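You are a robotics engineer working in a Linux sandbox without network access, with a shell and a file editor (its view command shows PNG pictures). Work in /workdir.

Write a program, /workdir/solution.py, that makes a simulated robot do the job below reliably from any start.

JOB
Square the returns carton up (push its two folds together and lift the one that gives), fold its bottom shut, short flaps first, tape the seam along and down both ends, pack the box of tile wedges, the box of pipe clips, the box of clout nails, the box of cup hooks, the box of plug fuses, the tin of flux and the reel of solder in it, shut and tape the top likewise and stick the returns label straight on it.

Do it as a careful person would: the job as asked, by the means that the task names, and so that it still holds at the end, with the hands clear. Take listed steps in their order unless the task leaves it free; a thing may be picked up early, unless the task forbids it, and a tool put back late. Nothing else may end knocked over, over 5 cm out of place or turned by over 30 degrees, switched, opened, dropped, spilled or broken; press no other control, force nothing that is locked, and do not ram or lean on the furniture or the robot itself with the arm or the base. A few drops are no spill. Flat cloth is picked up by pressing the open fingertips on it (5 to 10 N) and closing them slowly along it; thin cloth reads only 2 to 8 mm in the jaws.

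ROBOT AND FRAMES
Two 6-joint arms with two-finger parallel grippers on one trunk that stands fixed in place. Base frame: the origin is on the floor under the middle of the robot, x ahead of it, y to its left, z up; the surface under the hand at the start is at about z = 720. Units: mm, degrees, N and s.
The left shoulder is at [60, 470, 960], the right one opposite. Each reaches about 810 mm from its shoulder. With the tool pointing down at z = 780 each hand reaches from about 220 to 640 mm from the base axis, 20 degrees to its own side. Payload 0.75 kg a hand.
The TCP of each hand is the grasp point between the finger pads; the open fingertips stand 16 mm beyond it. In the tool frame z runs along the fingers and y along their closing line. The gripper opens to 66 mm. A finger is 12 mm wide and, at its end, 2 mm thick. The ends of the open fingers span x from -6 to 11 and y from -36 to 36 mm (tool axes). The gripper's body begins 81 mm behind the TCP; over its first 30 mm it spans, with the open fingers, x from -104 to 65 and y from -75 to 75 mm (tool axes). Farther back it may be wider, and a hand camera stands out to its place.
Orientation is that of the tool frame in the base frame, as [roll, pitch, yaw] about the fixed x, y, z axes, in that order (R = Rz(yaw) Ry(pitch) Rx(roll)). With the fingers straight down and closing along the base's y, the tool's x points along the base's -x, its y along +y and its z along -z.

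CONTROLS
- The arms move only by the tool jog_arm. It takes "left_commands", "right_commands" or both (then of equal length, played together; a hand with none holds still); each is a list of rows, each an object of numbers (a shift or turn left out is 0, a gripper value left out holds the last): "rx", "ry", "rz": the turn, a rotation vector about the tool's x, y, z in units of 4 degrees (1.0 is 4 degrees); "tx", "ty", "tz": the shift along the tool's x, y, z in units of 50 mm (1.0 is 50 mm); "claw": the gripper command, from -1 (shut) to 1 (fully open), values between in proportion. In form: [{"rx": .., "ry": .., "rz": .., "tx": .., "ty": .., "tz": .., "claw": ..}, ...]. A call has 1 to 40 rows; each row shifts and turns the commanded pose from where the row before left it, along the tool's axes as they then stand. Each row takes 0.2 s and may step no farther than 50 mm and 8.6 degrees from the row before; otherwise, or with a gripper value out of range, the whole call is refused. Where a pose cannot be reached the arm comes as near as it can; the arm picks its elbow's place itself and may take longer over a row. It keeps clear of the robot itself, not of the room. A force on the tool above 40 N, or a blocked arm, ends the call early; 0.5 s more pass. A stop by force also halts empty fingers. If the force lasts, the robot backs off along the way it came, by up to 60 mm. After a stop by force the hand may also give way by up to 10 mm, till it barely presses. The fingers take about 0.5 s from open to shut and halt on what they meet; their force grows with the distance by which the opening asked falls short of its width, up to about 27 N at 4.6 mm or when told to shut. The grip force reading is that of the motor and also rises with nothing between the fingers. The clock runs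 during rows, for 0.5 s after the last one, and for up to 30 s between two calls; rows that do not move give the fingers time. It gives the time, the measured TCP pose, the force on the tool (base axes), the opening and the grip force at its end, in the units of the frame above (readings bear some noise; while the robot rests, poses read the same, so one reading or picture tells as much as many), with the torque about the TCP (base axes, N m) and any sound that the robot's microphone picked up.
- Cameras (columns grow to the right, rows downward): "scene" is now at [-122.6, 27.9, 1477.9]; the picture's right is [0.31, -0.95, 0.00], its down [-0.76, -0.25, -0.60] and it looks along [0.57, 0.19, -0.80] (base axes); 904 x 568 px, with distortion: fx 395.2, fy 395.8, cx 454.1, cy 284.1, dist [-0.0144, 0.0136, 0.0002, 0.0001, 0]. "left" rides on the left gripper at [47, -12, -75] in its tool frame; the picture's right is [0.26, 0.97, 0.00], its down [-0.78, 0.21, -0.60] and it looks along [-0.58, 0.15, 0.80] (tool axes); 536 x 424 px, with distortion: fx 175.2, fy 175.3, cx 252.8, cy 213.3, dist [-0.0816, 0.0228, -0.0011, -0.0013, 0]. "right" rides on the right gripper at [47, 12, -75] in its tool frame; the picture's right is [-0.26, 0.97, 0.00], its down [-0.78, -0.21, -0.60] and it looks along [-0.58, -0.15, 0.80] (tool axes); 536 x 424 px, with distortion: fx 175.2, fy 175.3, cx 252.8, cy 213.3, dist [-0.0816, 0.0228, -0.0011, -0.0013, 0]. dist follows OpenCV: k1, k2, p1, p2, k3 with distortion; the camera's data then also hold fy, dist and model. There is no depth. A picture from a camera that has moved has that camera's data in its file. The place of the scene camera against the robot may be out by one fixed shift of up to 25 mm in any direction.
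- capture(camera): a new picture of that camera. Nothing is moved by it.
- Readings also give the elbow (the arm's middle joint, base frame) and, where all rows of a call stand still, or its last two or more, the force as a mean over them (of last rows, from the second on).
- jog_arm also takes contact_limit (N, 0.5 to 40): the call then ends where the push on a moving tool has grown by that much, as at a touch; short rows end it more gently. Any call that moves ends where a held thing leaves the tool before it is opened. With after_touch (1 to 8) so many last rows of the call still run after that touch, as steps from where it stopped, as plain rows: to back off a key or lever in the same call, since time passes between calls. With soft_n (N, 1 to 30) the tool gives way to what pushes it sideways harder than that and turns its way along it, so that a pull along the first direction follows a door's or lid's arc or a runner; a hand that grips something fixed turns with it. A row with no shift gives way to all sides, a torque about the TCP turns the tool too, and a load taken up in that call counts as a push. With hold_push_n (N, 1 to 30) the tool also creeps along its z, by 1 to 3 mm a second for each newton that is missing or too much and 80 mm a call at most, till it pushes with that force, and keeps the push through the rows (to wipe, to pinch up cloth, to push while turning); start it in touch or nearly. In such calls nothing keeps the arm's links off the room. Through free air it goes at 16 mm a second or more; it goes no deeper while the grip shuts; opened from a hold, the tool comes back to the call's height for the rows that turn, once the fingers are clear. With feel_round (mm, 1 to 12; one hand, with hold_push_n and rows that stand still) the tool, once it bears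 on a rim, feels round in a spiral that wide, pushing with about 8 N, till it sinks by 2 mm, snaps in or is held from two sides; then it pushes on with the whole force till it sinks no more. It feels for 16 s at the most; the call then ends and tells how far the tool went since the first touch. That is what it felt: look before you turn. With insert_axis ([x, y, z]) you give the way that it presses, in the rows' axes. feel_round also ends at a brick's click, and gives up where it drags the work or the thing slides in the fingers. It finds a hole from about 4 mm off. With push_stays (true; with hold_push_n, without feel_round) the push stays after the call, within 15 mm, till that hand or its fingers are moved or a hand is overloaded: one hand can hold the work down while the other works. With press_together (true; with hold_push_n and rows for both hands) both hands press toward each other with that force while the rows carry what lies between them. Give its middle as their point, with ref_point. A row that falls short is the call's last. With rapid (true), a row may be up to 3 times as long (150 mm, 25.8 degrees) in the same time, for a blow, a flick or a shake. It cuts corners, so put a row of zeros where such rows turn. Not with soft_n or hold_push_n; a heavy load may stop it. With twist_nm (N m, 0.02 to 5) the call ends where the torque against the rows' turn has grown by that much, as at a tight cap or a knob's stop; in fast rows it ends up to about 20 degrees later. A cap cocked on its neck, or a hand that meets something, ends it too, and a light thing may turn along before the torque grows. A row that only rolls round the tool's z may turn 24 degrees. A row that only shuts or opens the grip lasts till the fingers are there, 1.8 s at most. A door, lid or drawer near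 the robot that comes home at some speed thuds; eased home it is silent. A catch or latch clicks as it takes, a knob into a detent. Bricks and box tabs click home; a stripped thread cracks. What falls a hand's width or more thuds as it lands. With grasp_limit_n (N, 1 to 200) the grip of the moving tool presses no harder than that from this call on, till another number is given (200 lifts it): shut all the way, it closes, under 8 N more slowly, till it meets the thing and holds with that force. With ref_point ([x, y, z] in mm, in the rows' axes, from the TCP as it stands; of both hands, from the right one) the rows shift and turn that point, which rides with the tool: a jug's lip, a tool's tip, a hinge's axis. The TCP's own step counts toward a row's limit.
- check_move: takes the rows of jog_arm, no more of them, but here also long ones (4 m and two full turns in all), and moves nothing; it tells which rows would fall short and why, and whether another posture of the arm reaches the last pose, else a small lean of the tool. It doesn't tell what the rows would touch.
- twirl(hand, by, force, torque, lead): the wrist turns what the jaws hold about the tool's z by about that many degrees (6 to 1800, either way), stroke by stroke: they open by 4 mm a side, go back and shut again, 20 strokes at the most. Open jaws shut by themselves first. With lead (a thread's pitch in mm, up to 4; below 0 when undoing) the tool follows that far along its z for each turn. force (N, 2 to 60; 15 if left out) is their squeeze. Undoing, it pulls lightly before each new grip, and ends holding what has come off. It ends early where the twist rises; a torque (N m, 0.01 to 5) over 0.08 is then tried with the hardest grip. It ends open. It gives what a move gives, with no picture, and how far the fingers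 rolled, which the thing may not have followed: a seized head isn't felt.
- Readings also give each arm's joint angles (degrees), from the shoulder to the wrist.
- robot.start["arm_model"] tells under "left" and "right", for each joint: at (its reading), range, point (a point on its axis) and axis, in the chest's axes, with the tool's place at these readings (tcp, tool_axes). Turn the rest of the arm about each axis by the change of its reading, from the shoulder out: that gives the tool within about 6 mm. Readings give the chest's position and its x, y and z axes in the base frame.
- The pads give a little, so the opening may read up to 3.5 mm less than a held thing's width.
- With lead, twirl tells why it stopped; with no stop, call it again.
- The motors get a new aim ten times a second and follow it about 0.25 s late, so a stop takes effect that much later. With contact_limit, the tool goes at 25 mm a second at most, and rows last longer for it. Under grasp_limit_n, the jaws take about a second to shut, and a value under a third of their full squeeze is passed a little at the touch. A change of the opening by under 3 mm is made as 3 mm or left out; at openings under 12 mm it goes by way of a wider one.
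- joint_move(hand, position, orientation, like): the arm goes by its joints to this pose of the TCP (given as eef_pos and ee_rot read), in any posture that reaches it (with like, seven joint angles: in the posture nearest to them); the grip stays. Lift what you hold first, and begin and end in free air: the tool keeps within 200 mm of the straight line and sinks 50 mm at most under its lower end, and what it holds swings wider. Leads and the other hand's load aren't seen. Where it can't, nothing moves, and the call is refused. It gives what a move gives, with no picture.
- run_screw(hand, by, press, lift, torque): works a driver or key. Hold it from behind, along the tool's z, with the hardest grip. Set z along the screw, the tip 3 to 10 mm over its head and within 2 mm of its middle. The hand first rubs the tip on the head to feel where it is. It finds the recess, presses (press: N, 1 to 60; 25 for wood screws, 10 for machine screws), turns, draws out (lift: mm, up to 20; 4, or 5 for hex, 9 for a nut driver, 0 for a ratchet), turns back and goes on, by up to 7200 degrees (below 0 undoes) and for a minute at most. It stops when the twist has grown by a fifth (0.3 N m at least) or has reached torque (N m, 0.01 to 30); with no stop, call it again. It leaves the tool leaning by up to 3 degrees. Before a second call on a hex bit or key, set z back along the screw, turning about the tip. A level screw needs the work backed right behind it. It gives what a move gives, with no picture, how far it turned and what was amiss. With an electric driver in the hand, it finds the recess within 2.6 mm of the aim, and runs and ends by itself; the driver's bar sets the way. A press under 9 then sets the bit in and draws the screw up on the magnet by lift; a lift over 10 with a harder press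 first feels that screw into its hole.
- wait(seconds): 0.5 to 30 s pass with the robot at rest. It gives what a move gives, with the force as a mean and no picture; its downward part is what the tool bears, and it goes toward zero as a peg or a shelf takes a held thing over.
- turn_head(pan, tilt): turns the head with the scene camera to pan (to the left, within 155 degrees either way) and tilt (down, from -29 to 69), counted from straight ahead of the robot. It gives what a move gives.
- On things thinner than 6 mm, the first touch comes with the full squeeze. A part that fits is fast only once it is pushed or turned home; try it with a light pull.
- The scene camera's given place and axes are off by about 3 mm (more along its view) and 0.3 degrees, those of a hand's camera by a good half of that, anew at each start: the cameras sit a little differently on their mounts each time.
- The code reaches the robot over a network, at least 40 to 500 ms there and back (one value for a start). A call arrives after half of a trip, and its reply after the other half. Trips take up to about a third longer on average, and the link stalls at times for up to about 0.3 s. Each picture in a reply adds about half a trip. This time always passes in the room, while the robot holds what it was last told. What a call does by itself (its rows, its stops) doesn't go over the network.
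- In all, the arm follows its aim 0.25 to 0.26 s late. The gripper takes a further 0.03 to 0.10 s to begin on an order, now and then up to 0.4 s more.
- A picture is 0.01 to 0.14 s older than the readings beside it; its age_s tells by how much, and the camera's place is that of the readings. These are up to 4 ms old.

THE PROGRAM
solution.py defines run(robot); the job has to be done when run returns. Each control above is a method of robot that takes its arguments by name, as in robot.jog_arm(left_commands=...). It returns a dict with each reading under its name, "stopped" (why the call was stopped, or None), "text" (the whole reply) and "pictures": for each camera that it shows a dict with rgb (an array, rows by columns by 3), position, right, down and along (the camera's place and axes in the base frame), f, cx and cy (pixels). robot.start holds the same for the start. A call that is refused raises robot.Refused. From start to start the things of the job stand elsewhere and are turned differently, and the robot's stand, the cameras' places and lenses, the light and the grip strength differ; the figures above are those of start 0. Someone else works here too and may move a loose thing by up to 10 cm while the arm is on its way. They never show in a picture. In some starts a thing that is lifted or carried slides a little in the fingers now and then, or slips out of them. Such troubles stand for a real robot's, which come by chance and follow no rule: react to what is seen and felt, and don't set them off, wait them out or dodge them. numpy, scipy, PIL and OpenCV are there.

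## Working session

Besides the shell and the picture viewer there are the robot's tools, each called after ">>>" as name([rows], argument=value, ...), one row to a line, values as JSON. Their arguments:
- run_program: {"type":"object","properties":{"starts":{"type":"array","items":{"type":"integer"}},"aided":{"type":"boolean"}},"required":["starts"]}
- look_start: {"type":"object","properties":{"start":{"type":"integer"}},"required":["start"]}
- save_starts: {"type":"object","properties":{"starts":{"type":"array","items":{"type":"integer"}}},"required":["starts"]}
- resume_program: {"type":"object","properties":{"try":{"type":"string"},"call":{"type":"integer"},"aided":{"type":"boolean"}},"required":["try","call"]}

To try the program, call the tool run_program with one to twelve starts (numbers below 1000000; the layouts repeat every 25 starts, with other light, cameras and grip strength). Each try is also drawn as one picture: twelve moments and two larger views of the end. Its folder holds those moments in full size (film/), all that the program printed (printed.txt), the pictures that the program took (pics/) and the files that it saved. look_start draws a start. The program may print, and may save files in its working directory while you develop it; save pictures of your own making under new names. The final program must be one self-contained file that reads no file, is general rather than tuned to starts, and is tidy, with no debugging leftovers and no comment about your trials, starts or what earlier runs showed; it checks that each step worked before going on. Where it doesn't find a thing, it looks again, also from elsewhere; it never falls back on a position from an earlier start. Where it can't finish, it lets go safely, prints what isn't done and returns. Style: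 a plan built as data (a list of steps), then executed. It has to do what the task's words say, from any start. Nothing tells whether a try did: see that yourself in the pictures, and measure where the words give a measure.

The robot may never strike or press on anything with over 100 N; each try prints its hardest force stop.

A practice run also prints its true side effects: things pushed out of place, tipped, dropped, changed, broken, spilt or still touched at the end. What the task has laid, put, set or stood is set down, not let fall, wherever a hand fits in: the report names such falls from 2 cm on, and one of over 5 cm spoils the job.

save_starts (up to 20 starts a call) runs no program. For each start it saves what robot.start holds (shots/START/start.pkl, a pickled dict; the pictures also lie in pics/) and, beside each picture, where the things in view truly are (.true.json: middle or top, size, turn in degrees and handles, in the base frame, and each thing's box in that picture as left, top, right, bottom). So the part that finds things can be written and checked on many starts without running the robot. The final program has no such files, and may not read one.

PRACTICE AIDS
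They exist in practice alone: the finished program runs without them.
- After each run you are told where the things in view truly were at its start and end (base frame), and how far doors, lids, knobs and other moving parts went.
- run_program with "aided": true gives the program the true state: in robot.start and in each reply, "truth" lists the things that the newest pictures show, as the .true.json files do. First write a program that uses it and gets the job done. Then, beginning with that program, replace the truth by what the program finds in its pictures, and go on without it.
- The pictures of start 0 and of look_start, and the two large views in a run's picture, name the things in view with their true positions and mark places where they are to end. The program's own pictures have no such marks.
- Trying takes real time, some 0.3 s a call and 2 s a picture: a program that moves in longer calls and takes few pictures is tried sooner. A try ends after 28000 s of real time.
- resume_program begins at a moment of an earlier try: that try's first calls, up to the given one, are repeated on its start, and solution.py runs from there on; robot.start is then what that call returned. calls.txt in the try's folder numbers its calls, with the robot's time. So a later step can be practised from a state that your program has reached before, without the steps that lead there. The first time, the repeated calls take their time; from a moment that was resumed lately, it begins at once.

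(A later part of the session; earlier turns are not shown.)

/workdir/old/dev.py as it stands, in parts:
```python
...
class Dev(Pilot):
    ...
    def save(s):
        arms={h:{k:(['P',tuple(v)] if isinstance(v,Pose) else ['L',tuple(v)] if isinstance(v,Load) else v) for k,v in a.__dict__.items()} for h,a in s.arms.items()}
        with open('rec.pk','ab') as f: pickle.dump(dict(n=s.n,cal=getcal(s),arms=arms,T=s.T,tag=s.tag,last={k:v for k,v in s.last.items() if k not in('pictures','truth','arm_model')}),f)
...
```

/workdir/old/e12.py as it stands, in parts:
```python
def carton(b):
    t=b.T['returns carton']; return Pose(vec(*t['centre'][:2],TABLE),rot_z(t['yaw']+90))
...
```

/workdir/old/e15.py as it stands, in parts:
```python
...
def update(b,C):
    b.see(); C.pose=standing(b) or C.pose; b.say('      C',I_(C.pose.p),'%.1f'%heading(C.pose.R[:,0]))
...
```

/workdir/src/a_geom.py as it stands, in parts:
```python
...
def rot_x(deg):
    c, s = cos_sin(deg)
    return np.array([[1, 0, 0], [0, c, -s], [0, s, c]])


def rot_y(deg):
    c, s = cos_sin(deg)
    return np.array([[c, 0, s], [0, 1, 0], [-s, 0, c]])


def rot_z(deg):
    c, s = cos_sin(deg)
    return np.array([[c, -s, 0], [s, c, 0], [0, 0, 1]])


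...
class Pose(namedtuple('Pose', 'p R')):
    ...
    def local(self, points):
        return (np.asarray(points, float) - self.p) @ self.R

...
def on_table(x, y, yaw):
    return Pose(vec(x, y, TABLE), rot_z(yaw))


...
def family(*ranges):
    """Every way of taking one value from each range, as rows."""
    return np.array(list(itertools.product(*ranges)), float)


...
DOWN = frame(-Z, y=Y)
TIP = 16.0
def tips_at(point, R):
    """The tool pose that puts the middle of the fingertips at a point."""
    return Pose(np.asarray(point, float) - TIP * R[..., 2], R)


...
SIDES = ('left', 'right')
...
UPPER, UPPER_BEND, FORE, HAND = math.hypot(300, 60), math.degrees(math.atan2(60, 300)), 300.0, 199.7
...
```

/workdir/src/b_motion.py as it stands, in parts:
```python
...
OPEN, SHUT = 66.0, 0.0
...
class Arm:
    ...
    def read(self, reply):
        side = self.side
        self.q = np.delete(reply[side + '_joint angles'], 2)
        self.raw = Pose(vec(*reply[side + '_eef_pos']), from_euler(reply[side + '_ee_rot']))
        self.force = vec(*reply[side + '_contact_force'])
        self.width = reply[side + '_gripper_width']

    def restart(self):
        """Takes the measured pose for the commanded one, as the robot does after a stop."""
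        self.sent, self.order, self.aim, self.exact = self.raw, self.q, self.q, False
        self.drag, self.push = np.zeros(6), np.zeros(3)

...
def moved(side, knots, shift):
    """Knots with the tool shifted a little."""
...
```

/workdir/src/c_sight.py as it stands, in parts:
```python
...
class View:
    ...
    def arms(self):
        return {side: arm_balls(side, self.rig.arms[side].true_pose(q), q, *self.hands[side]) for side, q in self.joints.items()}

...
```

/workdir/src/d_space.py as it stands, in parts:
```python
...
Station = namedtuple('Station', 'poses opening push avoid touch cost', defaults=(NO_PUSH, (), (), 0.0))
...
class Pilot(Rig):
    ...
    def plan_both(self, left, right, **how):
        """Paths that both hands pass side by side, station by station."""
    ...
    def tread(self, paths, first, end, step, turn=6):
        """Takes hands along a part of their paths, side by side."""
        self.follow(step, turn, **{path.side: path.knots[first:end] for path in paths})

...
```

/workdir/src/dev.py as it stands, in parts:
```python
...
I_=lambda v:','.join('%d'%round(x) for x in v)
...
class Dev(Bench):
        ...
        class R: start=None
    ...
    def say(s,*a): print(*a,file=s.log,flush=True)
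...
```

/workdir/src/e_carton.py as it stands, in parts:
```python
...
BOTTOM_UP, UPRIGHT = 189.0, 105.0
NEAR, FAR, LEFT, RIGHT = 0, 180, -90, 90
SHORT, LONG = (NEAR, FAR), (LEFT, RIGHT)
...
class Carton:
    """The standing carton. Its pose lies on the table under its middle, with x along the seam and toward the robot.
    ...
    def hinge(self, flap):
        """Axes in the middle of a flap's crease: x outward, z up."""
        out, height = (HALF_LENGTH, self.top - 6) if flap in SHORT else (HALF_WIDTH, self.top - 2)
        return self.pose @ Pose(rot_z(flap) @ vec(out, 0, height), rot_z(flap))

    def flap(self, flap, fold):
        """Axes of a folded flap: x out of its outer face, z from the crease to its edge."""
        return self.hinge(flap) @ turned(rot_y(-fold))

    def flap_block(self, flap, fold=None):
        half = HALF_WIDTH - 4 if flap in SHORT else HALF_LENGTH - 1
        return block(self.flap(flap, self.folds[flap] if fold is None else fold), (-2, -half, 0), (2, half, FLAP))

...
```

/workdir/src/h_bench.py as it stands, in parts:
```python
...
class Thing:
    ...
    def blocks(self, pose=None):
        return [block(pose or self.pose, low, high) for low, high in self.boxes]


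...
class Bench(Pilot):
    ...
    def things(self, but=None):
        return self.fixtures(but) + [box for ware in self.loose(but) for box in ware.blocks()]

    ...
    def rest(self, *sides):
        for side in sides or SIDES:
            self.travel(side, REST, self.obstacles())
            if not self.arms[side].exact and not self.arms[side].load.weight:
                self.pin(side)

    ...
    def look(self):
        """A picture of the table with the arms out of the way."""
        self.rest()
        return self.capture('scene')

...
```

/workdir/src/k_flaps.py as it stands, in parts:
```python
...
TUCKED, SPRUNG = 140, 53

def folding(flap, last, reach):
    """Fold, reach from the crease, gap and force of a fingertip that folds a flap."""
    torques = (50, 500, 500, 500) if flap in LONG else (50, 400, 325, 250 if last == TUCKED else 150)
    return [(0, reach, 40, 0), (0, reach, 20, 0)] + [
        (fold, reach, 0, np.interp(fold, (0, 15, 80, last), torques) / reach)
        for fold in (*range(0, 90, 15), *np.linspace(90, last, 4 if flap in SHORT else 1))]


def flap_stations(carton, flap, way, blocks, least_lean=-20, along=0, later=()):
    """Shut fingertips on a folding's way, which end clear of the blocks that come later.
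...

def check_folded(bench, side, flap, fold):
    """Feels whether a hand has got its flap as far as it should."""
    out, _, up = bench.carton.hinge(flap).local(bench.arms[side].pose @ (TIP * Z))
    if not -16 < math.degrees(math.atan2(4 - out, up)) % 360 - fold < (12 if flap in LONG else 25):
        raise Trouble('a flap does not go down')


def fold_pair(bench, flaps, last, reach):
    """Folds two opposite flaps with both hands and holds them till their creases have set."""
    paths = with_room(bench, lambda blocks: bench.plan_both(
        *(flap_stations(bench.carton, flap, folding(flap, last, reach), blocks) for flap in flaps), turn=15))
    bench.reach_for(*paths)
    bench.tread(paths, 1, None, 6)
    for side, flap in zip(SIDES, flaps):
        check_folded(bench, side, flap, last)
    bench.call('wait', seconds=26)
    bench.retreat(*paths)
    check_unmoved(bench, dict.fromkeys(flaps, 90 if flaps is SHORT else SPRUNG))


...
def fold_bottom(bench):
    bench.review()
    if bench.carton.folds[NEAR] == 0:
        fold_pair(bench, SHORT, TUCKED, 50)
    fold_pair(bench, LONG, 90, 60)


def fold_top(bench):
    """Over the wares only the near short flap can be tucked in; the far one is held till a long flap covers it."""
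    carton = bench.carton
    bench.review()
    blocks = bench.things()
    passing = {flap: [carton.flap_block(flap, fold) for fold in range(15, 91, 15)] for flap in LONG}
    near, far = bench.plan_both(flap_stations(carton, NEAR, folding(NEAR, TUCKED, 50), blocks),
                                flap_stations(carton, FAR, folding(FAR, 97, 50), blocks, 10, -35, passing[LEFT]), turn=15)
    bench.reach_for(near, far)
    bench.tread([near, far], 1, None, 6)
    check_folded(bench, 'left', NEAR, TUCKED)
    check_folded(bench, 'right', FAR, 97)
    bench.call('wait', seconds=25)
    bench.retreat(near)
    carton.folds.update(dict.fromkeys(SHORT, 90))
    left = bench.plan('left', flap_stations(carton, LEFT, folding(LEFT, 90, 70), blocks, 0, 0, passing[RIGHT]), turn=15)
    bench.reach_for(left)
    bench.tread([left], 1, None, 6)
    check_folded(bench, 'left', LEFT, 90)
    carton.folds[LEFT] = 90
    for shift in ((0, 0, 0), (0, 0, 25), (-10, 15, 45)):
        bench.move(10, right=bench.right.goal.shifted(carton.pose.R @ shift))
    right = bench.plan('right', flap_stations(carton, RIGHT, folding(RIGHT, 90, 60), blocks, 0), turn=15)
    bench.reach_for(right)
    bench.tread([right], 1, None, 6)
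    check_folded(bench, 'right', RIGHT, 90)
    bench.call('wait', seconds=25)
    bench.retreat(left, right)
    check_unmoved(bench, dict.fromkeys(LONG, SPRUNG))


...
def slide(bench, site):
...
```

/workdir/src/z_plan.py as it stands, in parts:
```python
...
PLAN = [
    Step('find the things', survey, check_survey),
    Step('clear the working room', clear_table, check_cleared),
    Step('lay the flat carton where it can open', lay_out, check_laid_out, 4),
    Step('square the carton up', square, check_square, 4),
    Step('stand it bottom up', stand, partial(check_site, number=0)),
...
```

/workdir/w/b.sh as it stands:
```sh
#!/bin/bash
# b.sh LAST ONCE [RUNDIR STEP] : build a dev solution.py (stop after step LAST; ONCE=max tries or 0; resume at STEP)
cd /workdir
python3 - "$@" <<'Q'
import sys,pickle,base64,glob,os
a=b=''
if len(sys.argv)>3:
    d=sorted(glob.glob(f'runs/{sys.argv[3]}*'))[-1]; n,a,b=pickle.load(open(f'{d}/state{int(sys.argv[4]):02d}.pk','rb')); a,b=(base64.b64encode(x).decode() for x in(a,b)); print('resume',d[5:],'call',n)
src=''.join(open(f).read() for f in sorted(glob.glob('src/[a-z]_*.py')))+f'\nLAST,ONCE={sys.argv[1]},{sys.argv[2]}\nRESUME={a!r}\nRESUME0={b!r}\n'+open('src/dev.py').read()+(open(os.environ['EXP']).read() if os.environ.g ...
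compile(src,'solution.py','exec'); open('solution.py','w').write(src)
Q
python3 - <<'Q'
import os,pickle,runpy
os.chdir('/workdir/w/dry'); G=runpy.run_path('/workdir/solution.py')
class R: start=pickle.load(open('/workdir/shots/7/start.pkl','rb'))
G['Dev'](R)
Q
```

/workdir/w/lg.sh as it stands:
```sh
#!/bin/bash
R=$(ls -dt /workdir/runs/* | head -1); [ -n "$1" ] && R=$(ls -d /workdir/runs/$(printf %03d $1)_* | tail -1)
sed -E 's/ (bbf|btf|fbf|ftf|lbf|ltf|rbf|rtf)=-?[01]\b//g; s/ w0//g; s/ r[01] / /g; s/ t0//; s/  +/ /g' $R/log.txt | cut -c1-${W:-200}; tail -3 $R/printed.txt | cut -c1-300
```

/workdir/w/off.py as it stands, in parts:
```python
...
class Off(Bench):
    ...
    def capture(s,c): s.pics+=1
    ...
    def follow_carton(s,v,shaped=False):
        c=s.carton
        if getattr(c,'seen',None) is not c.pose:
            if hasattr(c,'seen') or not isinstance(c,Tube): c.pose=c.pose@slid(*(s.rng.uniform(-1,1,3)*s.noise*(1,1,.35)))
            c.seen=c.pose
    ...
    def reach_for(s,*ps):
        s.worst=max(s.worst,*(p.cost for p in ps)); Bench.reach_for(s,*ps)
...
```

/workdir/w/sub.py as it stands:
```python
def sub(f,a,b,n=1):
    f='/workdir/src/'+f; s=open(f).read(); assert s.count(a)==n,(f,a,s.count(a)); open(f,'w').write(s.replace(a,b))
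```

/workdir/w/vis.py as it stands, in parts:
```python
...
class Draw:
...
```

>>> resume_program(try="059_start7", call=118, aided=true)

```text
start 7: the program ran to its end; ended at 368 s after 11 calls; force stops 0; side effects: none; picture: runs/062_start7/film.png
truly, at the start (base frame, mm): returns carton middle [390.0, -75.0, 722.0], turned -90.0 degrees; box of tile wedges middle [391.0, 173.0, 738.0], turned -16.0 degrees; returns carton inside top [345.0, -75.0, 808.0], turned -90.0 degrees; box of pipe clips middle [247.0, 144.0, 737.0], turned -10.0 degrees; box of clout nails middle [556.0, 247.0, 736.0], turned 45.0 degrees; box of cup hooks middle [244.0, 295.0, 734.0], turned -54.0 degrees; box of plug fuses middle [572.0, -89.0, 731.0], turned -177.0 degrees; tin of flux middle [621.0, 72.0, 737.0], turned -66.0 degrees; reel of solder middle [452.0, 312.0, 734.0], turned -78.0 degrees; returns label middle [615.0, -395.0, 795.0], turned -90.0 degrees; returns carton front bottom flap middle [296.0, -75.0, 722.0], turned to 0.0 degrees (shut 90.0, open 0.0); returns carton left bottom flap middle [300.0, -40.0, 729.0], turned to 0.0 degrees (shut 90.0, open 0.0); returns carton left wall middle [390.0, -40.0, 729.0], turned to 2.0 degrees (shut 90.0, open 0.0); returns carton back bottom flap middle [296.0, -245.0, 732.0], turned to 0.0 degrees (shut 90.0, open 0.0); returns carton back wall middle [390.0, -245.0, 732.0], turned to 178.0 degrees (shut 90.0, open 0.0); returns carton left top flap middle [480.0, -40.0, 729.0], turned to 0.0 degrees (shut 90.0, open 0.0)
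truly, at the end (base frame, mm): returns carton middle [422.0, 8.0, 856.0], turned 165.0 degrees; box of tile wedges middle [393.0, 181.0, 738.0], turned -16.0 degrees; returns carton inside top [400.0, -76.0, 901.0], turned 165.0 degrees; box of pipe clips middle [363.0, 275.0, 737.0], turned -34.0 degrees; box of clout nails middle [556.0, 247.0, 736.0], turned 45.0 degrees; box of cup hooks middle [244.0, 295.0, 734.0], turned -54.0 degrees; box of plug fuses middle [305.0, -460.0, 731.0], turned -178.0 degrees; tin of flux middle [621.0, 72.0, 737.0], turned -66.0 degrees; reel of solder middle [452.0, 312.0, 734.0], turned -78.0 degrees; returns label middle [615.0, -395.0, 795.0], turned -90.0 degrees; red tape gun middle [424.0, -523.0, 749.0], turned 5.0 degrees; returns carton back bottom flap middle [384.0, -161.0, 950.0], turned to 0.8 degrees (shut 90.0, open 0.0); returns carton back wall middle [384.0, -162.0, 856.0], turned to 88.0 degrees (shut 90.0, open 0.0); returns carton back top flap middle [384.0, -163.0, 763.0], turned to -1.0 degrees (shut 90.0, open 0.0); returns carton left bottom flap middle [480.0, -99.0, 913.0], turned to 76.8 degrees (shut 90.0, open 0.0); returns carton right bottom flap middle [323.0, -55.0, 921.0], turned to 66.2 degrees (shut 90.0, open 0.0)
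truly, parts that move: returns carton front bottom flap turns from 90 (shut) to 0 (open) degrees: 0 at the start, -0.1 to 0.1 on the way, -0.1 at the end; returns carton left bottom flap turns from 90 (shut) to 0 (open) degrees: 0 at the start, 0 to 146.2 on the way, 76.8 at the end; returns carton left wall turns from 90 (shut) to 0 (open) degrees: 2 at the start, 2 to 92 on the way, 92 at the end; returns carton back bottom flap turns from 90 (shut) to 0 (open) degrees: 0 at the start, -1.3 to 0.8 on the way, 0.8 at the end; returns carton back wall turns from 90 (shut) to 0 (open) degrees: 178 at the start, 88 to 178 on the way, 88 at the end; returns carton left top flap turns from 90 (shut) to 0 (open) degrees: 0 at the start, 0 to 0 on the way, -0 at the end; returns carton back top flap turns from 90 (shut) to 0 (open) degrees: -0 at the start, -1 to -0 on the way, -1 at the end; returns carton right bottom flap turns from 90 (shut) to 0 (open) degrees: -0 at the start, -0 to 111.2 on the way, 66.2 at the end
fold the bottom shut: a flap does not go down
FAILED at 5
```

```bash
cd /workdir; w/lg.sh | grep -v 'travel\|feel_t\|back_out' | head -50
```

```text
== 5 fold the bottom shut n=118 t=322 cpu=1
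 [119s] C 417,2,856 y165 t90 bw=92
 carton 390,-82,165 -> 389,-82,165 q0.83
122 grip R 550,-131,965 e 0,3,-2 F -3,-1,0
123 fold_pair L 291,-75,913 e -15,-16,30 r6 F -3,6,20 R 479,-104,883 e 3,1,-1 F -9,-4,1
!! fold the bottom shut: a flap does not go down
!! FAILED at 5
fold the bottom shut: a flap does not go down
FAILED at 5
```

```bash
cd /workdir; cat > w/fm.py <<'E'
# fm.py RUN idx... : crops of film frames -> w/m.jpg
import sys,glob
from PIL import Image,ImageDraw
d=sorted(glob.glob('/workdir/runs/%03d_*'%int(sys.argv[1].split(':')[0])+(sys.argv[1].split(':')[1] if ':' in sys.argv[1] else '')))[-1]; fs=sorted(glob.glob(d+'/film/*.png')); print([f.split('/')[-1][:-4] for f in fs])
ids=[int(a) for a in sys.argv[2:]]; cols=2 if len(ids)<5 else 3; w0=1200//cols; h0=w0*2//3
W=Image.new('RGB',(1200,h0*((len(ids)+cols-1)//cols)))
for k,i in enumerate(ids):
    m=Image.open(fs[i]).convert('RGB'); w,h=m.size; m=m.crop((int(w*.25),int(h*.15),int(w*.8),int(h*.735))).resize((w0,h0),Image.LANCZOS).point(lambda v:255*(v/255)**.7)
    ImageDraw.Draw(m).text((3,3),fs[i].split('/')[-1][:-4],fill='yellow'); W.paste(m,(k%cols*w0,k//cols*h0))
W.save('/workdir/w/m.jpg')
E
python3 w/fm.py 62 6 7 8 9; grep -n "jog\|wait" runs/062_start7/calls.txt | tail -8 | cut -c1-200
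```

```text
['00_322s', '01_322s', '02_322s', '03_322s', '04_322s', '05_322s', '06_341s', '07_341s', '08_363s', '09_363s', '10_368s', '11_368s']
122:122 333.1 s jog_arm
123:123 341.3 s jog_arm
124:124 349.7 s jog_arm
125:125 358.1 s jog_arm
126:126 363.3 s jog_arm
127:127 366.5 s jog_arm
128:128 367.4 s jog_arm
129:129 368.4 s jog_arm
```

View /workdir/w/m.jpg

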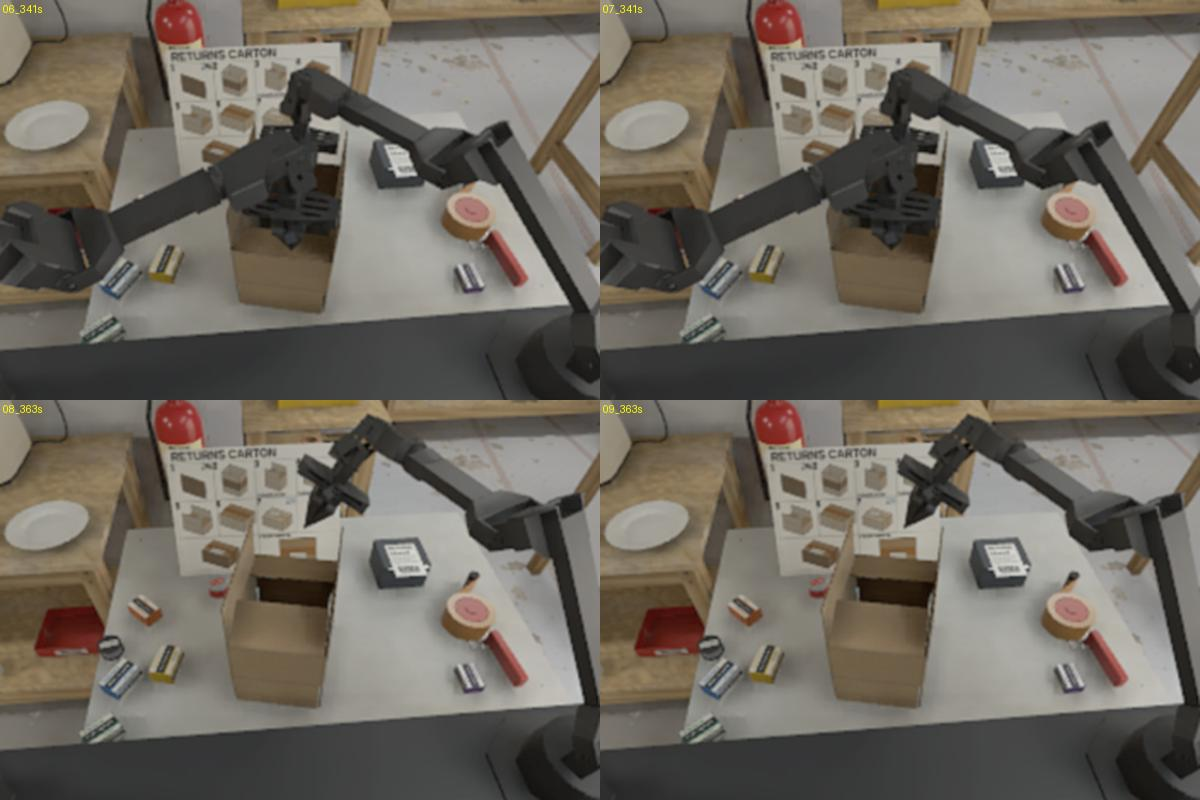

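```bash
cd /workdir; cat > w/t10.py <<'E'
import sys; sys.argv=sys.argv[:1]
exec(open('/workdir/w/off.py').read().split("if __name__")[0])
b=Off(Fake); b.calls=b.rows=0
fam=family(range(-20, 61, 10), range(-60, 61, 10), range(0, 360, 90))
for pose in [(389,-82,165),(390,-82,165),(356,-60,160),(380,-60,165)]:
    C=Carton(on_table(*pose),BOTTOM_UP)
    for flaps,last,r in((SHORT,TUCKED,50),(LONG,90,60)):
        st=[flap_stations(C,f,folding(f,last,r),[]) for f in flaps]
        paths=b.plan_both(*st,turn=15)
        for p,s in zip(paths,st):
            print(pose,p.side,'%.2f %.1f'%(p.cost,p.room),' '.join(','.join('%d'%v for v in fam[i]) for i in p.picks),'elbow',[int(k.q[2]-UPPER_BEND) for k in p.knots[2::3]],'q5',[int(k.q[4]) for k in p.knots[2::3]])
        C.folds.update(dict.fromkeys(SHORT,90))
E
export OMP_NUM_THREADS=1 OPENBLAS_NUM_THREADS=1; python3 w/t10.py
```

```text
Traceback (most recent call last):
  File "/workdir/w/t10.py", line 2, in <module>
    exec(open('/workdir/w/off.py').read().split("if __name__")[0])
    ~~~~^^^^^^^^^^^^^^^^^^^^^^^^^^^^^^^^^^^^^^^^^^^^^^^^^^^^^^^^^^
  File "<string>", line 3
    exec(open('/workdir/w/lay.py').read().split("
                                                ^
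SyntaxError: unterminated string literal (detected at line 3)
```

```bash
cd /workdir; sed -i 's/.split("if __name__")\[0\])$/.rsplit("if __name__",1)[0])/' w/t10.py; export OMP_NUM_THREADS=1 OPENBLAS_NUM_THREADS=1; python3 w/t10.py
```

```text
(389, -82, 165) left 0.55 9.5 20,0,180 20,0,180 20,0,180 20,0,180 20,0,180 20,0,180 20,0,180 20,0,180 20,0,180 20,0,180 10,0,180 0,0,180 elbow [47, 40, 40, 20] q5 [76, 77, 73, 91]
(389, -82, 165) right 0.90 5.5 10,30,0 20,30,0 10,20,0 0,10,0 -10,0,0 -10,0,0 -10,0,0 0,0,0 0,0,0 10,0,0 10,0,0 10,0,0 elbow [35, 41, 41, 30] q5 [84, 84, 85, 92]
(389, -82, 165) left 0.39 20.3 30,0,90 30,0,90 30,0,90 30,0,90 30,0,90 30,0,90 30,0,90 30,0,90 30,0,90 elbow [45, 37, 37] q5 [73, 73, 69]
(389, -82, 165) right 0.42 9.2 0,0,270 10,0,270 20,0,270 30,0,270 30,0,270 30,0,270 30,0,270 30,0,270 30,0,270 elbow [91, 93, 93] q5 [57, 45, 39]
(390, -82, 165) left 0.55 9.5 20,0,180 20,0,180 20,0,180 20,0,180 20,0,180 20,0,180 20,0,180 20,0,180 20,0,180 20,0,180 10,0,180 0,0,180 elbow [47, 40, 40, 19] q5 [76, 77, 73, 91]
(390, -82, 165) right 0.91 5.5 10,30,0 20,30,0 10,20,0 0,10,0 -10,0,0 -10,0,0 -10,0,0 0,0,0 0,0,0 10,0,0 10,0,0 10,0,0 elbow [35, 40, 40, 29] q5 [84, 84, 86, 92]
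(390, -82, 165) left 0.40 20.3 30,0,90 30,0,90 30,0,90 30,0,90 30,0,90 30,0,90 30,0,90 30,0,90 30,0,90 elbow [45, 36, 37] q5 [73, 74, 69]
(390, -82, 165) right 0.42 9.2 0,0,270 10,0,270 20,0,270 30,0,270 30,0,270 30,0,270 30,0,270 30,0,270 30,0,270 elbow [91, 93, 93] q5 [57, 45, 39]
(356, -60, 160) left 0.39 9.5 10,0,180 10,0,180 10,0,180 10,0,180 10,0,180 10,0,180 10,0,180 10,0,180 10,0,180 10,0,180 10,0,180 0,0,180 elbow [55, 48, 48, 45] q5 [78, 79, 75, 79]
(356, -60, 160) right 0.75 5.5 10,20,0 20,20,0 10,10,0 10,10,0 10,10,0 10,10,0 10,0,0 10,0,0 20,0,0 20,0,0 20,0,0 10,0,0 elbow [35, 47, 31, 42] q5 [90, 82, 98, 85]
(356, -60, 160) left 0.34 18.7 20,0,90 20,0,90 20,0,90 20,0,90 20,0,90 20,0,90 20,0,90 20,0,90 20,0,90 elbow [46, 39, 40] q5 [79, 79, 74]
(356, -60, 160) right 0.56 9.6 0,0,270 10,0,270 20,0,270 30,0,270 40,0,270 40,0,270 40,0,270 40,0,270 40,0,270 elbow [95, 105, 105] q5 [54, 28, 22]
(380, -60, 165) left 0.41 9.5 10,0,180 10,0,180 10,0,180 10,0,180 10,0,180 10,0,180 10,0,180 10,0,180 10,0,180 10,0,180 10,0,180 0,0,180 elbow [48, 40, 40, 37] q5 [82, 83, 79, 83]
(380, -60, 165) right 1.20 5.4 10,30,0 20,30,0 10,20,0 10,20,0 10,20,0 10,20,0 10,10,0 10,0,0 10,0,0 10,0,0 10,0,0 10,0,0 elbow [33, 47, 23, 24] q5 [84, 76, 99, 94]
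(380, -60, 165) left 0.35 18.7 20,0,90 20,0,90 20,0,90 20,0,90 20,0,90 20,0,90 20,0,90 20,0,90 20,0,90 elbow [45, 36, 36] q5 [79, 80, 75]
(380, -60, 165) right 0.52 9.6 0,0,270 10,0,270 20,0,270 30,0,270 40,0,270 40,0,270 40,0,270 40,0,270 40,0,270 elbow [89, 99, 99] q5 [57, 35, 29]
```

```bash
cd /workdir; cat >> src/dev.py <<'E'
def resync(b):
    for a in b.arms.values(): a.read(b.robot.start); a.restart(); a.opening=a.width if a.width>3 else 0
    b.rest()
E
cat > x/a.py <<'E'

def fold_bottom(b):
    resync(b); b.carton.folds.update(dict.fromkeys(SHORT,90)); b.follow_carton(b.look())
    paths=b.plan_both(*(flap_stations(b.carton, f, folding(f, 90, r), b.things(),30) for f,r in zip(LONG,(55,66))), turn=15)
    b.reach_for(*paths)
    for i in range(1,9):
        b.tread(paths,i,i+1,6); b.capture('scene')
        b.say('     ',*[f"{h} tip {I_(b.carton.hinge(f).local(b.arms[h].pose@(TIP*Z)))} F {I_(b.carton.hinge(f).R.T@b.arms[h].force)}" for h,f in zip(SIDES,LONG)])
    raise KeyError
PLAN[5]=PLAN[5]._replace(act=fold_bottom)
E
EXP=x/a.py w/b.sh 5 1 059 5
```

```text
resume 059_start7 call 118
```

>>> resume_program(try="061_start7", call=128, aided=true)

```text
start 7: the program ran to its end; ended at 407 s after 23 calls; force stops 0; side effects: returns back bottom is still touched; picture: runs/063_start7/film.png
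truly, at the start (base frame, mm): returns carton middle [390.0, -75.0, 722.0], turned -90.0 degrees; box of tile wedges middle [391.0, 173.0, 738.0], turned -16.0 degrees; returns carton inside top [345.0, -75.0, 808.0], turned -90.0 degrees; box of pipe clips middle [247.0, 144.0, 737.0], turned -10.0 degrees; box of clout nails middle [556.0, 247.0, 736.0], turned 45.0 degrees; box of cup hooks middle [244.0, 295.0, 734.0], turned -54.0 degrees; box of plug fuses middle [572.0, -89.0, 731.0], turned -177.0 degrees; tin of flux middle [621.0, 72.0, 737.0], turned -66.0 degrees; reel of solder middle [452.0, 312.0, 734.0], turned -78.0 degrees; returns label middle [615.0, -395.0, 795.0], turned -90.0 degrees; returns carton front bottom flap middle [296.0, -75.0, 722.0], turned to 0.0 degrees (shut 90.0, open 0.0); returns carton left bottom flap middle [300.0, -40.0, 729.0], turned to 0.0 degrees (shut 90.0, open 0.0); returns carton left wall middle [390.0, -40.0, 729.0], turned to 2.0 degrees (shut 90.0, open 0.0); returns carton back bottom flap middle [296.0, -245.0, 732.0], turned to 0.0 degrees (shut 90.0, open 0.0); returns carton back wall middle [390.0, -245.0, 732.0], turned to 178.0 degrees (shut 90.0, open 0.0); returns carton left top flap middle [480.0, -40.0, 729.0], turned to 0.0 degrees (shut 90.0, open 0.0)
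truly, at the end (base frame, mm): returns carton middle [397.0, -63.0, 857.0], turned 166.0 degrees; box of tile wedges middle [393.0, 181.0, 738.0], turned -16.0 degrees; returns carton inside top [376.0, -148.0, 901.0], turned 166.0 degrees; box of pipe clips middle [363.0, 275.0, 737.0], turned -34.0 degrees; box of clout nails middle [556.0, 247.0, 736.0], turned 45.0 degrees; box of cup hooks middle [244.0, 295.0, 734.0], turned -54.0 degrees; box of plug fuses middle [305.0, -460.0, 731.0], turned -178.0 degrees; tin of flux middle [621.0, 72.0, 737.0], turned -66.0 degrees; reel of solder middle [452.0, 312.0, 734.0], turned -78.0 degrees; returns label middle [615.0, -395.0, 795.0], turned -90.0 degrees; returns carton front bottom flap middle [396.0, -65.0, 951.0], turned to 1.5 degrees (shut 90.0, open 0.0); returns carton left bottom flap middle [450.0, -164.0, 904.0], turned to 89.6 degrees (shut 90.0, open 0.0); returns carton right bottom flap middle [296.0, -130.0, 899.0], turned to 95.6 degrees (shut 90.0, open 0.0); returns carton back bottom flap middle [357.0, -200.0, 937.0], turned to 47.1 degrees (shut 90.0, open 0.0); returns carton back wall middle [350.0, -230.0, 856.0], turned to 92.3 degrees (shut 90.0, open 0.0); returns carton left wall middle [492.0, -176.0, 857.0], turned to 87.7 degrees (shut 90.0, open 0.0)
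truly, parts that move: returns carton front bottom flap turns from 90 (shut) to 0 (open) degrees: 0 at the start, -0.1 to 10.9 on the way, 1.5 at the end; returns carton left bottom flap turns from 90 (shut) to 0 (open) degrees: 0 at the start, 0 to 147.1 on the way, 89.6 at the end; returns carton left wall turns from 90 (shut) to 0 (open) degrees: 2 at the start, 2 to 87.9 on the way, 87.7 at the end; returns carton back bottom flap turns from 90 (shut) to 0 (open) degrees: 0 at the start, -1.4 to 52.7 on the way, 47.1 at the end; returns carton back wall turns from 90 (shut) to 0 (open) degrees: 178 at the start, 92.1 to 178 on the way, 92.3 at the end; returns carton left top flap turns from 90 (shut) to 0 (open) degrees: 0 at the start, 0 to 0 on the way, -0 at the end; returns carton back top flap turns from 90 (shut) to 0 (open) degrees: -0 at the start, -0 to 0.7 on the way, 0.7 at the end; returns carton right bottom flap turns from 90 (shut) to 0 (open) degrees: -0 at the start, -0 to 157.2 on the way, 95.6 at the end
CRASH ; return
           ~~~~~~~~~^^^^^^^^
  File "solution.py", line 2421, in carry_out
    step.act(bench)
    ~~~~~~~~^^^^^^^
  File "solution.py", line 2545, in fold_bottom
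    raise KeyError
KeyError
```

```bash
cd /workdir; w/lg.sh | grep -v 'travel\|feel_t\|back_out\|fold_bottom' | head -24
```

```text
== 5 fold the bottom shut n=118 t=322 cpu=1
 [123s] C 418,-1,856 y166 t90 bw=92 lbf=95 rbf=96
 carton 390,-82,165 -> 390,-85,166 q0.80
 [127s] C 418,-1,856 y166 t90 bw=92 lbf=95 lw=88 rbf=96
 left tip 22,0,55 F 2,4,1 right tip 24,0,67 F 3,-2,0
 [129s] C 418,-2,856 y166 t90 bw=92 lbf=95 rbf=96 rw=88
 left tip 3,2,52 F 2,5,0 right tip 3,-2,65 F 3,-2,1
 [131s] C 418,-3,856 y166 t90 bbf=14 bw=92 fbf=10 lbf=93 lw=88 rbf=96
 left tip -6,-1,39 F 9,4,1 right tip -11,-1,59 F 8,-3,2
 [133s] C 417,-5,856 y166 t90 bbf=32 bw=92 fbf=11 lbf=93 lw=88 rbf=96
 left tip -8,-6,30 F 11,4,2 right tip -24,2,49 F 10,-1,3
 [135s] C 417,-10,856 y166 t90 bbf=53 bw=92 fbf=9 lbf=92 lw=88 rbf=96
 left tip -9,-12,21 F 12,5,3 right tip -34,3,36 F 12,-2,2
 [137s] C 397,-59,856 y167 t90 bbf=33 bw=92 fbf=2 lbf=90 lw=88 rbf=96
 left tip -52,12,13 F 2,5,-1 right tip -57,-5,29 F 2,-2,0
 [139s] C 397,-60,856 y166 t90 bbf=33 bw=92 fbf=2 lbf=90 lw=88 rbf=96
 left tip -59,11,0 F 2,5,1 right tip -64,-3,16 F 1,0,2
 [141s] C 397,-63,857 y166 t90 bbf=47 bw=92 fbf=2 lbf=90 lw=88 rbf=96
 left tip -55,7,-15 F 0,0,2 right tip -64,-3,-3 F -2,1,4
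Traceback (most recent call last):
 File "solution.py", line 2530, in run
 if not carry_out(b,step): print('FAILED at',i); give_up(b); return
 ~~~~~~~~~^^^^^^^^
 File "solution.py", line 2421, in carry_out
```

```bash
cd /workdir
python3 - <<'E'
exec(open('/workdir/w/sub.py').read())
s=open('src/k_flaps.py').read()
a=s.index('def folding'); b=s.index('def check_folded')
new='''def flap_stations(carton, flap, last, blocks, reach=50, least_lean=-20, along=0, later=()):
    """Shut fingers fold a flap, and end clear of the blocks that come later.

    At first they overhang it and bear on its edge. That presses the light carton down, which else would slide."""
    leans, tilts, rolls = family(range(least_lean, 61, 10), range(-60, 61, 10), range(0, 360, 90)).T
    R = carton.hinge(flap).R @ np.array([rot_x(tilt) @ rot_y(lean) @ DOWN @ rot_z(roll)
                                         for lean, tilt, roll in zip(leans, tilts, rolls)])
    torques = (150, 450, 500, 500) if flap in LONG else (100, 320, 325, 250 if last == TUCKED else 150)
    way = [(0, 55), (0, 35), (0, 12), *((fold, 0) for fold in (*range(15, 90, 15), *np.linspace(90, last, 4 if flap in SHORT else 1)))]
    stations = []
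    for fold, gap in way:
        axes, board = carton.flap(flap, fold), [carton.flap_block(flap, fold)]
        avoid = [*carton.blocks(but=[flap]), *blocks, *(board if gap > 20 else ()), *(later if fold == last else ())]
        force = np.interp(fold, (0, 15, 80, last), torques) / reach * (gap < 20)
        stations.append(Station(tips_at(axes @ (4 + gap, along, reach), R), SHUT, -force * axes.R[:, 0], avoid, board,
                                np.abs(tilts) / 100 + np.maximum(leans + 10, 0) / 6 * (gap < 20 and fold < 40)))
    return stations


'''
open('src/k_flaps.py','w').write(s[:a]+new+s[b:])
sub('k_flaps.py',"flap_stations(bench.carton, flap, folding(flap, last, reach), blocks) for flap in flaps), turn=15))","flap_stations(bench.carton, flap, last, blocks, reach) for flap in flaps), turn=15))")
sub('k_flaps.py',"fold_pair(bench, LONG, 90, 60)","fold_pair(bench, LONG, 90, 50)")
sub('k_flaps.py',"flap_stations(carton, NEAR, folding(NEAR, TUCKED, 50), blocks)","flap_stations(carton, NEAR, TUCKED, blocks)")
sub('k_flaps.py',"flap_stations(carton, FAR, folding(FAR, 97, 50), blocks, 10, -35, passing[LEFT])","flap_stations(carton, FAR, 97, blocks, 50, -20, -35, passing[LEFT])")
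sub('k_flaps.py',"flap_stations(carton, LEFT, folding(LEFT, 90, 70), blocks, 0, 0, passing[RIGHT])","flap_stations(carton, LEFT, 90, blocks, 60, -20, 0, passing[RIGHT])")
sub('k_flaps.py',"flap_stations(carton, RIGHT, folding(RIGHT, 90, 60), blocks, 0)","flap_stations(carton, RIGHT, 90, blocks, 55)")
E
cat > w/t10.py <<'E'
import sys; sys.argv=sys.argv[:1]
exec(open('/workdir/w/off.py').read().rsplit("if __name__",1)[0])
b=Off(Fake); b.calls=b.rows=0
fam=family(range(-20, 61, 10), range(-60, 61, 10), range(0, 360, 90))
for pose in [(389,-82,165),(370,-80,165),(415,-80,165)]:
    C=Carton(on_table(*pose),BOTTOM_UP)
    for flaps,last,r in((SHORT,TUCKED,50),(LONG,90,50)):
        st=[flap_stations(C,f,last,[],r) for f in flaps]
        try: paths=b.plan_both(*st,turn=15)
        except Trouble as e: print(pose,e); paths=[]
        for p,s in zip(paths,st):
            print(pose,p.side,'%.2f %.1f'%(p.cost,p.room),'roll',fam[p.picks[0]][2],' '.join(','.join('%d'%v for v in fam[i][:2]) for i in p.picks),'elbow',[int(k.q[2]-UPPER_BEND) for k in p.knots[2::3]],'q5',[int(k.q[4]) for k in p.knots[2::3]])
        C.folds.update(dict.fromkeys(SHORT,90))
E
export OMP_NUM_THREADS=1 OPENBLAS_NUM_THREADS=1; python3 w/t10.py
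```

```text
(389, -82, 165) left 0.81 9.5 roll 180.0 0,10 0,10 -10,20 -10,20 -10,20 0,10 0,10 10,0 10,0 10,0 10,0 0,0 elbow [47, 29, 25, 20] q5 [79, 87, 86, 91]
(389, -82, 165) right 1.24 5.4 roll 0.0 -10,20 0,20 -10,10 -10,10 0,20 10,10 20,10 10,0 10,0 10,0 10,0 10,0 elbow [41, 35, 29, 30] q5 [75, 90, 96, 92]
(389, -82, 165) left 0.78 11.9 roll 90.0 0,-10 0,-10 -10,-20 -10,-30 -10,-30 0,-30 0,-30 0,-30 0,-30 elbow [34, 46, 45] q5 [85, 65, 63]
(389, -82, 165) right 0.91 8.6 roll 270.0 -10,-10 -10,-10 -10,-20 -10,-20 0,-30 10,-40 10,-40 10,-40 10,-40 elbow [58, 57, 55] q5 [102, 97, 94]
(370, -80, 165) left 0.69 9.5 roll 180.0 0,10 0,10 -10,20 -10,20 -10,20 0,10 10,0 10,0 10,0 10,0 10,0 0,0 elbow [51, 35, 31, 28] q5 [77, 83, 83, 87]
(370, -80, 165) right 1.10 5.5 roll 0.0 -10,20 0,20 -10,10 -10,10 0,20 10,20 10,10 10,0 20,0 20,0 10,0 10,0 elbow [47, 55, 25, 38] q5 [73, 73, 103, 88]
(370, -80, 165) left 0.70 11.9 roll 90.0 0,-10 0,-10 -10,-20 -10,-30 -10,-30 -10,-30 -10,-30 -10,-30 -10,-30 elbow [40, 37, 34] q5 [83, 79, 77]
(370, -80, 165) right 0.92 8.6 roll 270.0 -10,-10 -10,-10 -10,-20 -10,-20 0,-30 10,-40 10,-40 10,-40 10,-40 elbow [63, 62, 61] q5 [100, 95, 91]
(415, -80, 165) left 1.07 1.3 roll 180.0 0,10 0,10 -10,20 -10,20 -10,20 0,20 10,10 20,0 20,0 20,0 10,0 10,0 elbow [42, 40, 36, 32] q5 [82, 75, 74, 78]
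(415, -80, 165) right 1.17 4.4 roll 0.0 -10,30 0,30 -10,30 -10,30 -10,30 -10,20 -10,10 -10,0 0,0 0,0 0,0 0,0 elbow [58, 59, 28, 29] q5 [51, 57, 91, 87]
(415, -80, 165) left 0.86 8.9 roll 90.0 0,-20 0,-20 -10,-30 -10,-30 -10,-30 0,-30 0,-30 0,-30 0,-30 elbow [43, 41, 40] q5 [73, 66, 64]
(415, -80, 165) right 0.92 8.6 roll 270.0 -10,-10 -10,-10 -10,-10 -10,-20 0,-30 10,-40 10,-40 10,-40 10,-40 elbow [57, 47, 45] q5 [97, 102, 99]
```

```bash
cd /workdir; python3 - <<'E'
exec(open('/workdir/w/sub.py').read())
sub('k_flaps.py','''def fold_pair(bench''','''def fold_along(bench, paths, tucking=()):
    """Takes hands along their foldings. Those that tuck sway as they sink between the long flaps, to slip off their edges."""
    for path in tucking:
        path.knots[-2:-2] = [moved(path.side, path.knots[-3:-2], sway * bench.carton.pose.R[:, 1])[0] for sway in (11, -11, 0)]
    for path in paths:
        path.knots.extend(path.knots[-1:] * (max(len(p.knots) for p in paths) - len(path.knots)))
    bench.reach_for(*paths)
    bench.tread(paths, 1, None, 6)


def fold_pair(bench''')
sub('k_flaps.py','''    bench.reach_for(*paths)
    bench.tread(paths, 1, None, 6)
    for side, flap in zip(SIDES, flaps):''','''    fold_along(bench, paths, paths if last == TUCKED else ())
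    for side, flap in zip(SIDES, flaps):''')
sub('k_flaps.py','''    bench.reach_for(near, far)
    bench.tread([near, far], 1, None, 6)
''','''    fold_along(bench, [near, far], [near])
''')
sub('k_flaps.py','''    bench.reach_for(left)
    bench.tread([left], 1, None, 6)
''','''    fold_along(bench, [left])
''')
sub('k_flaps.py','''    bench.reach_for(right)
    bench.tread([right], 1, None, 6)
''','''    fold_along(bench, [right])
''')
E
export OMP_NUM_THREADS=1 OPENBLAS_NUM_THREADS=1; python3 w/off.py 7
cat > x/a.py <<'E'

def fold_bottom(b):
    resync(b); b.carton.folds.update(dict.fromkeys(SHORT,90)); b.follow_carton(b.look())
    paths=b.plan_both(*(flap_stations(b.carton, f, 90, b.things(),r) for f,r in zip(LONG,(46,56))), turn=15)
    b.reach_for(*paths)
    for i in range(1,9):
        b.tread(paths,i,i+1,6); b.capture('scene')
        b.say('     ',*[f"{h} tip {I_(b.carton.hinge(f).local(b.arms[h].pose@(TIP*Z)))} F {I_(b.carton.hinge(f).R.T@b.arms[h].force)}" for h,f in zip(SIDES,LONG)])
    raise KeyError
PLAN[5]=PLAN[5]._replace(act=fold_bottom)
E
EXP=x/a.py w/b.sh 5 1 059 5
```

```text
7 T1l1.8 T4r3.3 !6:2.7 p0l3.0 p1l3.4 p2l2.5 p3l5.2 p4r3.0 p5l3.4 p6l2.4 !17:2.7  | 724s 56pics cpu24
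resume 059_start7 call 118
```

>>> resume_program(try="061_start7", call=128, aided=true)

```text
start 7: the program ran to its end; ended at 409 s after 23 calls; force stops 0; side effects: returns back bottom is still touched; returns front bottom is still touched; picture: runs/064_start7/film.png
truly, at the start (base frame, mm): returns carton middle [390.0, -75.0, 722.0], turned -90.0 degrees; box of tile wedges middle [391.0, 173.0, 738.0], turned -16.0 degrees; returns carton inside top [345.0, -75.0, 808.0], turned -90.0 degrees; box of pipe clips middle [247.0, 144.0, 737.0], turned -10.0 degrees; box of clout nails middle [556.0, 247.0, 736.0], turned 45.0 degrees; box of cup hooks middle [244.0, 295.0, 734.0], turned -54.0 degrees; box of plug fuses middle [572.0, -89.0, 731.0], turned -177.0 degrees; tin of flux middle [621.0, 72.0, 737.0], turned -66.0 degrees; reel of solder middle [452.0, 312.0, 734.0], turned -78.0 degrees; returns label middle [615.0, -395.0, 795.0], turned -90.0 degrees; returns carton front bottom flap middle [296.0, -75.0, 722.0], turned to 0.0 degrees (shut 90.0, open 0.0); returns carton left bottom flap middle [300.0, -40.0, 729.0], turned to 0.0 degrees (shut 90.0, open 0.0); returns carton left wall middle [390.0, -40.0, 729.0], turned to 2.0 degrees (shut 90.0, open 0.0); returns carton back bottom flap middle [296.0, -245.0, 732.0], turned to 0.0 degrees (shut 90.0, open 0.0); returns carton back wall middle [390.0, -245.0, 732.0], turned to 178.0 degrees (shut 90.0, open 0.0); returns carton left top flap middle [480.0, -40.0, 729.0], turned to 0.0 degrees (shut 90.0, open 0.0)
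truly, at the end (base frame, mm): returns carton middle [391.0, -2.0, 856.0], turned 179.0 degrees; box of tile wedges middle [393.0, 181.0, 738.0], turned -16.0 degrees; returns carton inside top [389.0, -89.0, 901.0], turned 179.0 degrees; box of pipe clips middle [363.0, 275.0, 737.0], turned -34.0 degrees; box of clout nails middle [556.0, 247.0, 736.0], turned 45.0 degrees; box of cup hooks middle [244.0, 295.0, 734.0], turned -54.0 degrees; box of plug fuses middle [305.0, -460.0, 731.0], turned -178.0 degrees; tin of flux middle [621.0, 72.0, 737.0], turned -66.0 degrees; reel of solder middle [452.0, 312.0, 734.0], turned -78.0 degrees; returns label middle [615.0, -395.0, 795.0], turned -90.0 degrees; returns carton front bottom flap middle [390.0, -45.0, 907.0], turned to 90.6 degrees (shut 90.0, open 0.0); returns carton back bottom flap middle [389.0, -133.0, 907.0], turned to 90.6 degrees (shut 90.0, open 0.0); returns carton left bottom flap middle [469.0, -90.0, 899.0], turned to 95.1 degrees (shut 90.0, open 0.0); returns carton back wall middle [389.0, -176.0, 856.0], turned to 89.9 degrees (shut 90.0, open 0.0); returns carton right bottom flap middle [311.0, -88.0, 899.0], turned to 95.9 degrees (shut 90.0, open 0.0); returns carton left wall middle [512.0, -91.0, 856.0], turned to 90.1 degrees (shut 90.0, open 0.0)
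truly, parts that move: returns carton front bottom flap turns from 90 (shut) to 0 (open) degrees: 0 at the start, -0.1 to 90.6 on the way, 90.6 at the end; returns carton left bottom flap turns from 90 (shut) to 0 (open) degrees: 0 at the start, 0 to 95.1 on the way, 95.1 at the end; returns carton left wall turns from 90 (shut) to 0 (open) degrees: 2 at the start, 2 to 90.1 on the way, 90.1 at the end; returns carton back bottom flap turns from 90 (shut) to 0 (open) degrees: 0 at the start, -1.4 to 90.6 on the way, 90.6 at the end; returns carton back wall turns from 90 (shut) to 0 (open) degrees: 178 at the start, 89.9 to 178 on the way, 89.9 at the end; returns carton left top flap turns from 90 (shut) to 0 (open) degrees: 0 at the start, 0 to 0 on the way, 0 at the end; returns carton back top flap turns from 90 (shut) to 0 (open) degrees: 0.7 at the start, 0.7 to 0.7 on the way, 0.7 at the end; returns carton right bottom flap turns from 90 (shut) to 0 (open) degrees: 96.1 at the start, 95.9 to 96.1 on the way, 95.9 at the end
CRASH ; return
           ~~~~~~~~~^^^^^^^^
  File "solution.py", line 2422, in carry_out
    step.act(bench)
    ~~~~~~~~^^^^^^^
  File "solution.py", line 2546, in fold_bottom
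    raise KeyError
KeyError
```

```bash
cd /workdir; w/lg.sh | grep -v 'travel\|feel_t\|back_out\|fold_bottom' | head -19
```

```text
== 5 fold the bottom shut n=118 t=322 cpu=1
 [123s] C 418,-1,856 y166 t90 bw=92 lbf=95 rbf=96
 carton 390,-82,165 -> 390,-85,166 q0.78
 [127s] C 418,-1,856 y166 t90 bw=92 lbf=95 lw=88 rbf=96
 left tip 40,-1,45 F 4,5,-2 right tip 38,-1,57 F 4,-2,-1
 [129s] C 418,-2,856 y166 t90 bbf=7 bw=92 fbf=10 lbf=94 rbf=96 rw=88
 left tip 15,-1,49 F 8,4,1 right tip 14,-3,58 F 6,-4,1
 [131s] C 391,2,856 y179 t90 bbf=21 bw=92 fbf=30 lbf=90 lw=88 rbf=96
 left tip -22,11,43 F -1,-4,2 right tip -11,0,54 F 9,-1,-1
 [133s] C 391,-1,856 y179 t90 bbf=35 bw=91 fbf=37 lbf=90 lw=89 rbf=96
 left tip -29,8,40 F 10,6,6 right tip -26,-1,49 F 5,-1,5
 [135s] C 391,0,856 y179 t90 bbf=50 bw=91 fbf=51 lbf=90 lw=89 rbf=96
 left tip -36,7,32 F 8,3,6 right tip -38,-3,39 F 6,0,6
 [137s] C 391,2,856 y179 t90 bbf=65 bw=90 fbf=73 lbf=90 lw=90 rbf=96
 left tip -41,4,17 F 9,6,5 right tip -48,-3,28 F 8,-6,4
 [139s] C 391,0,856 y179 t90 bbf=79 bw=90 fbf=89 lw=90 rbf=96 rw=90
 left tip -46,3,5 F 7,5,6 right tip -54,-1,15 F 4,-4,5
 [141s] C 391,-2,856 y179 t90 bbf=91 bw=90 fbf=91 lw=90 rbf=96 rw=90
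 left tip -48,3,4 F -2,-1,19 right tip -58,1,4 F -2,2,12
```

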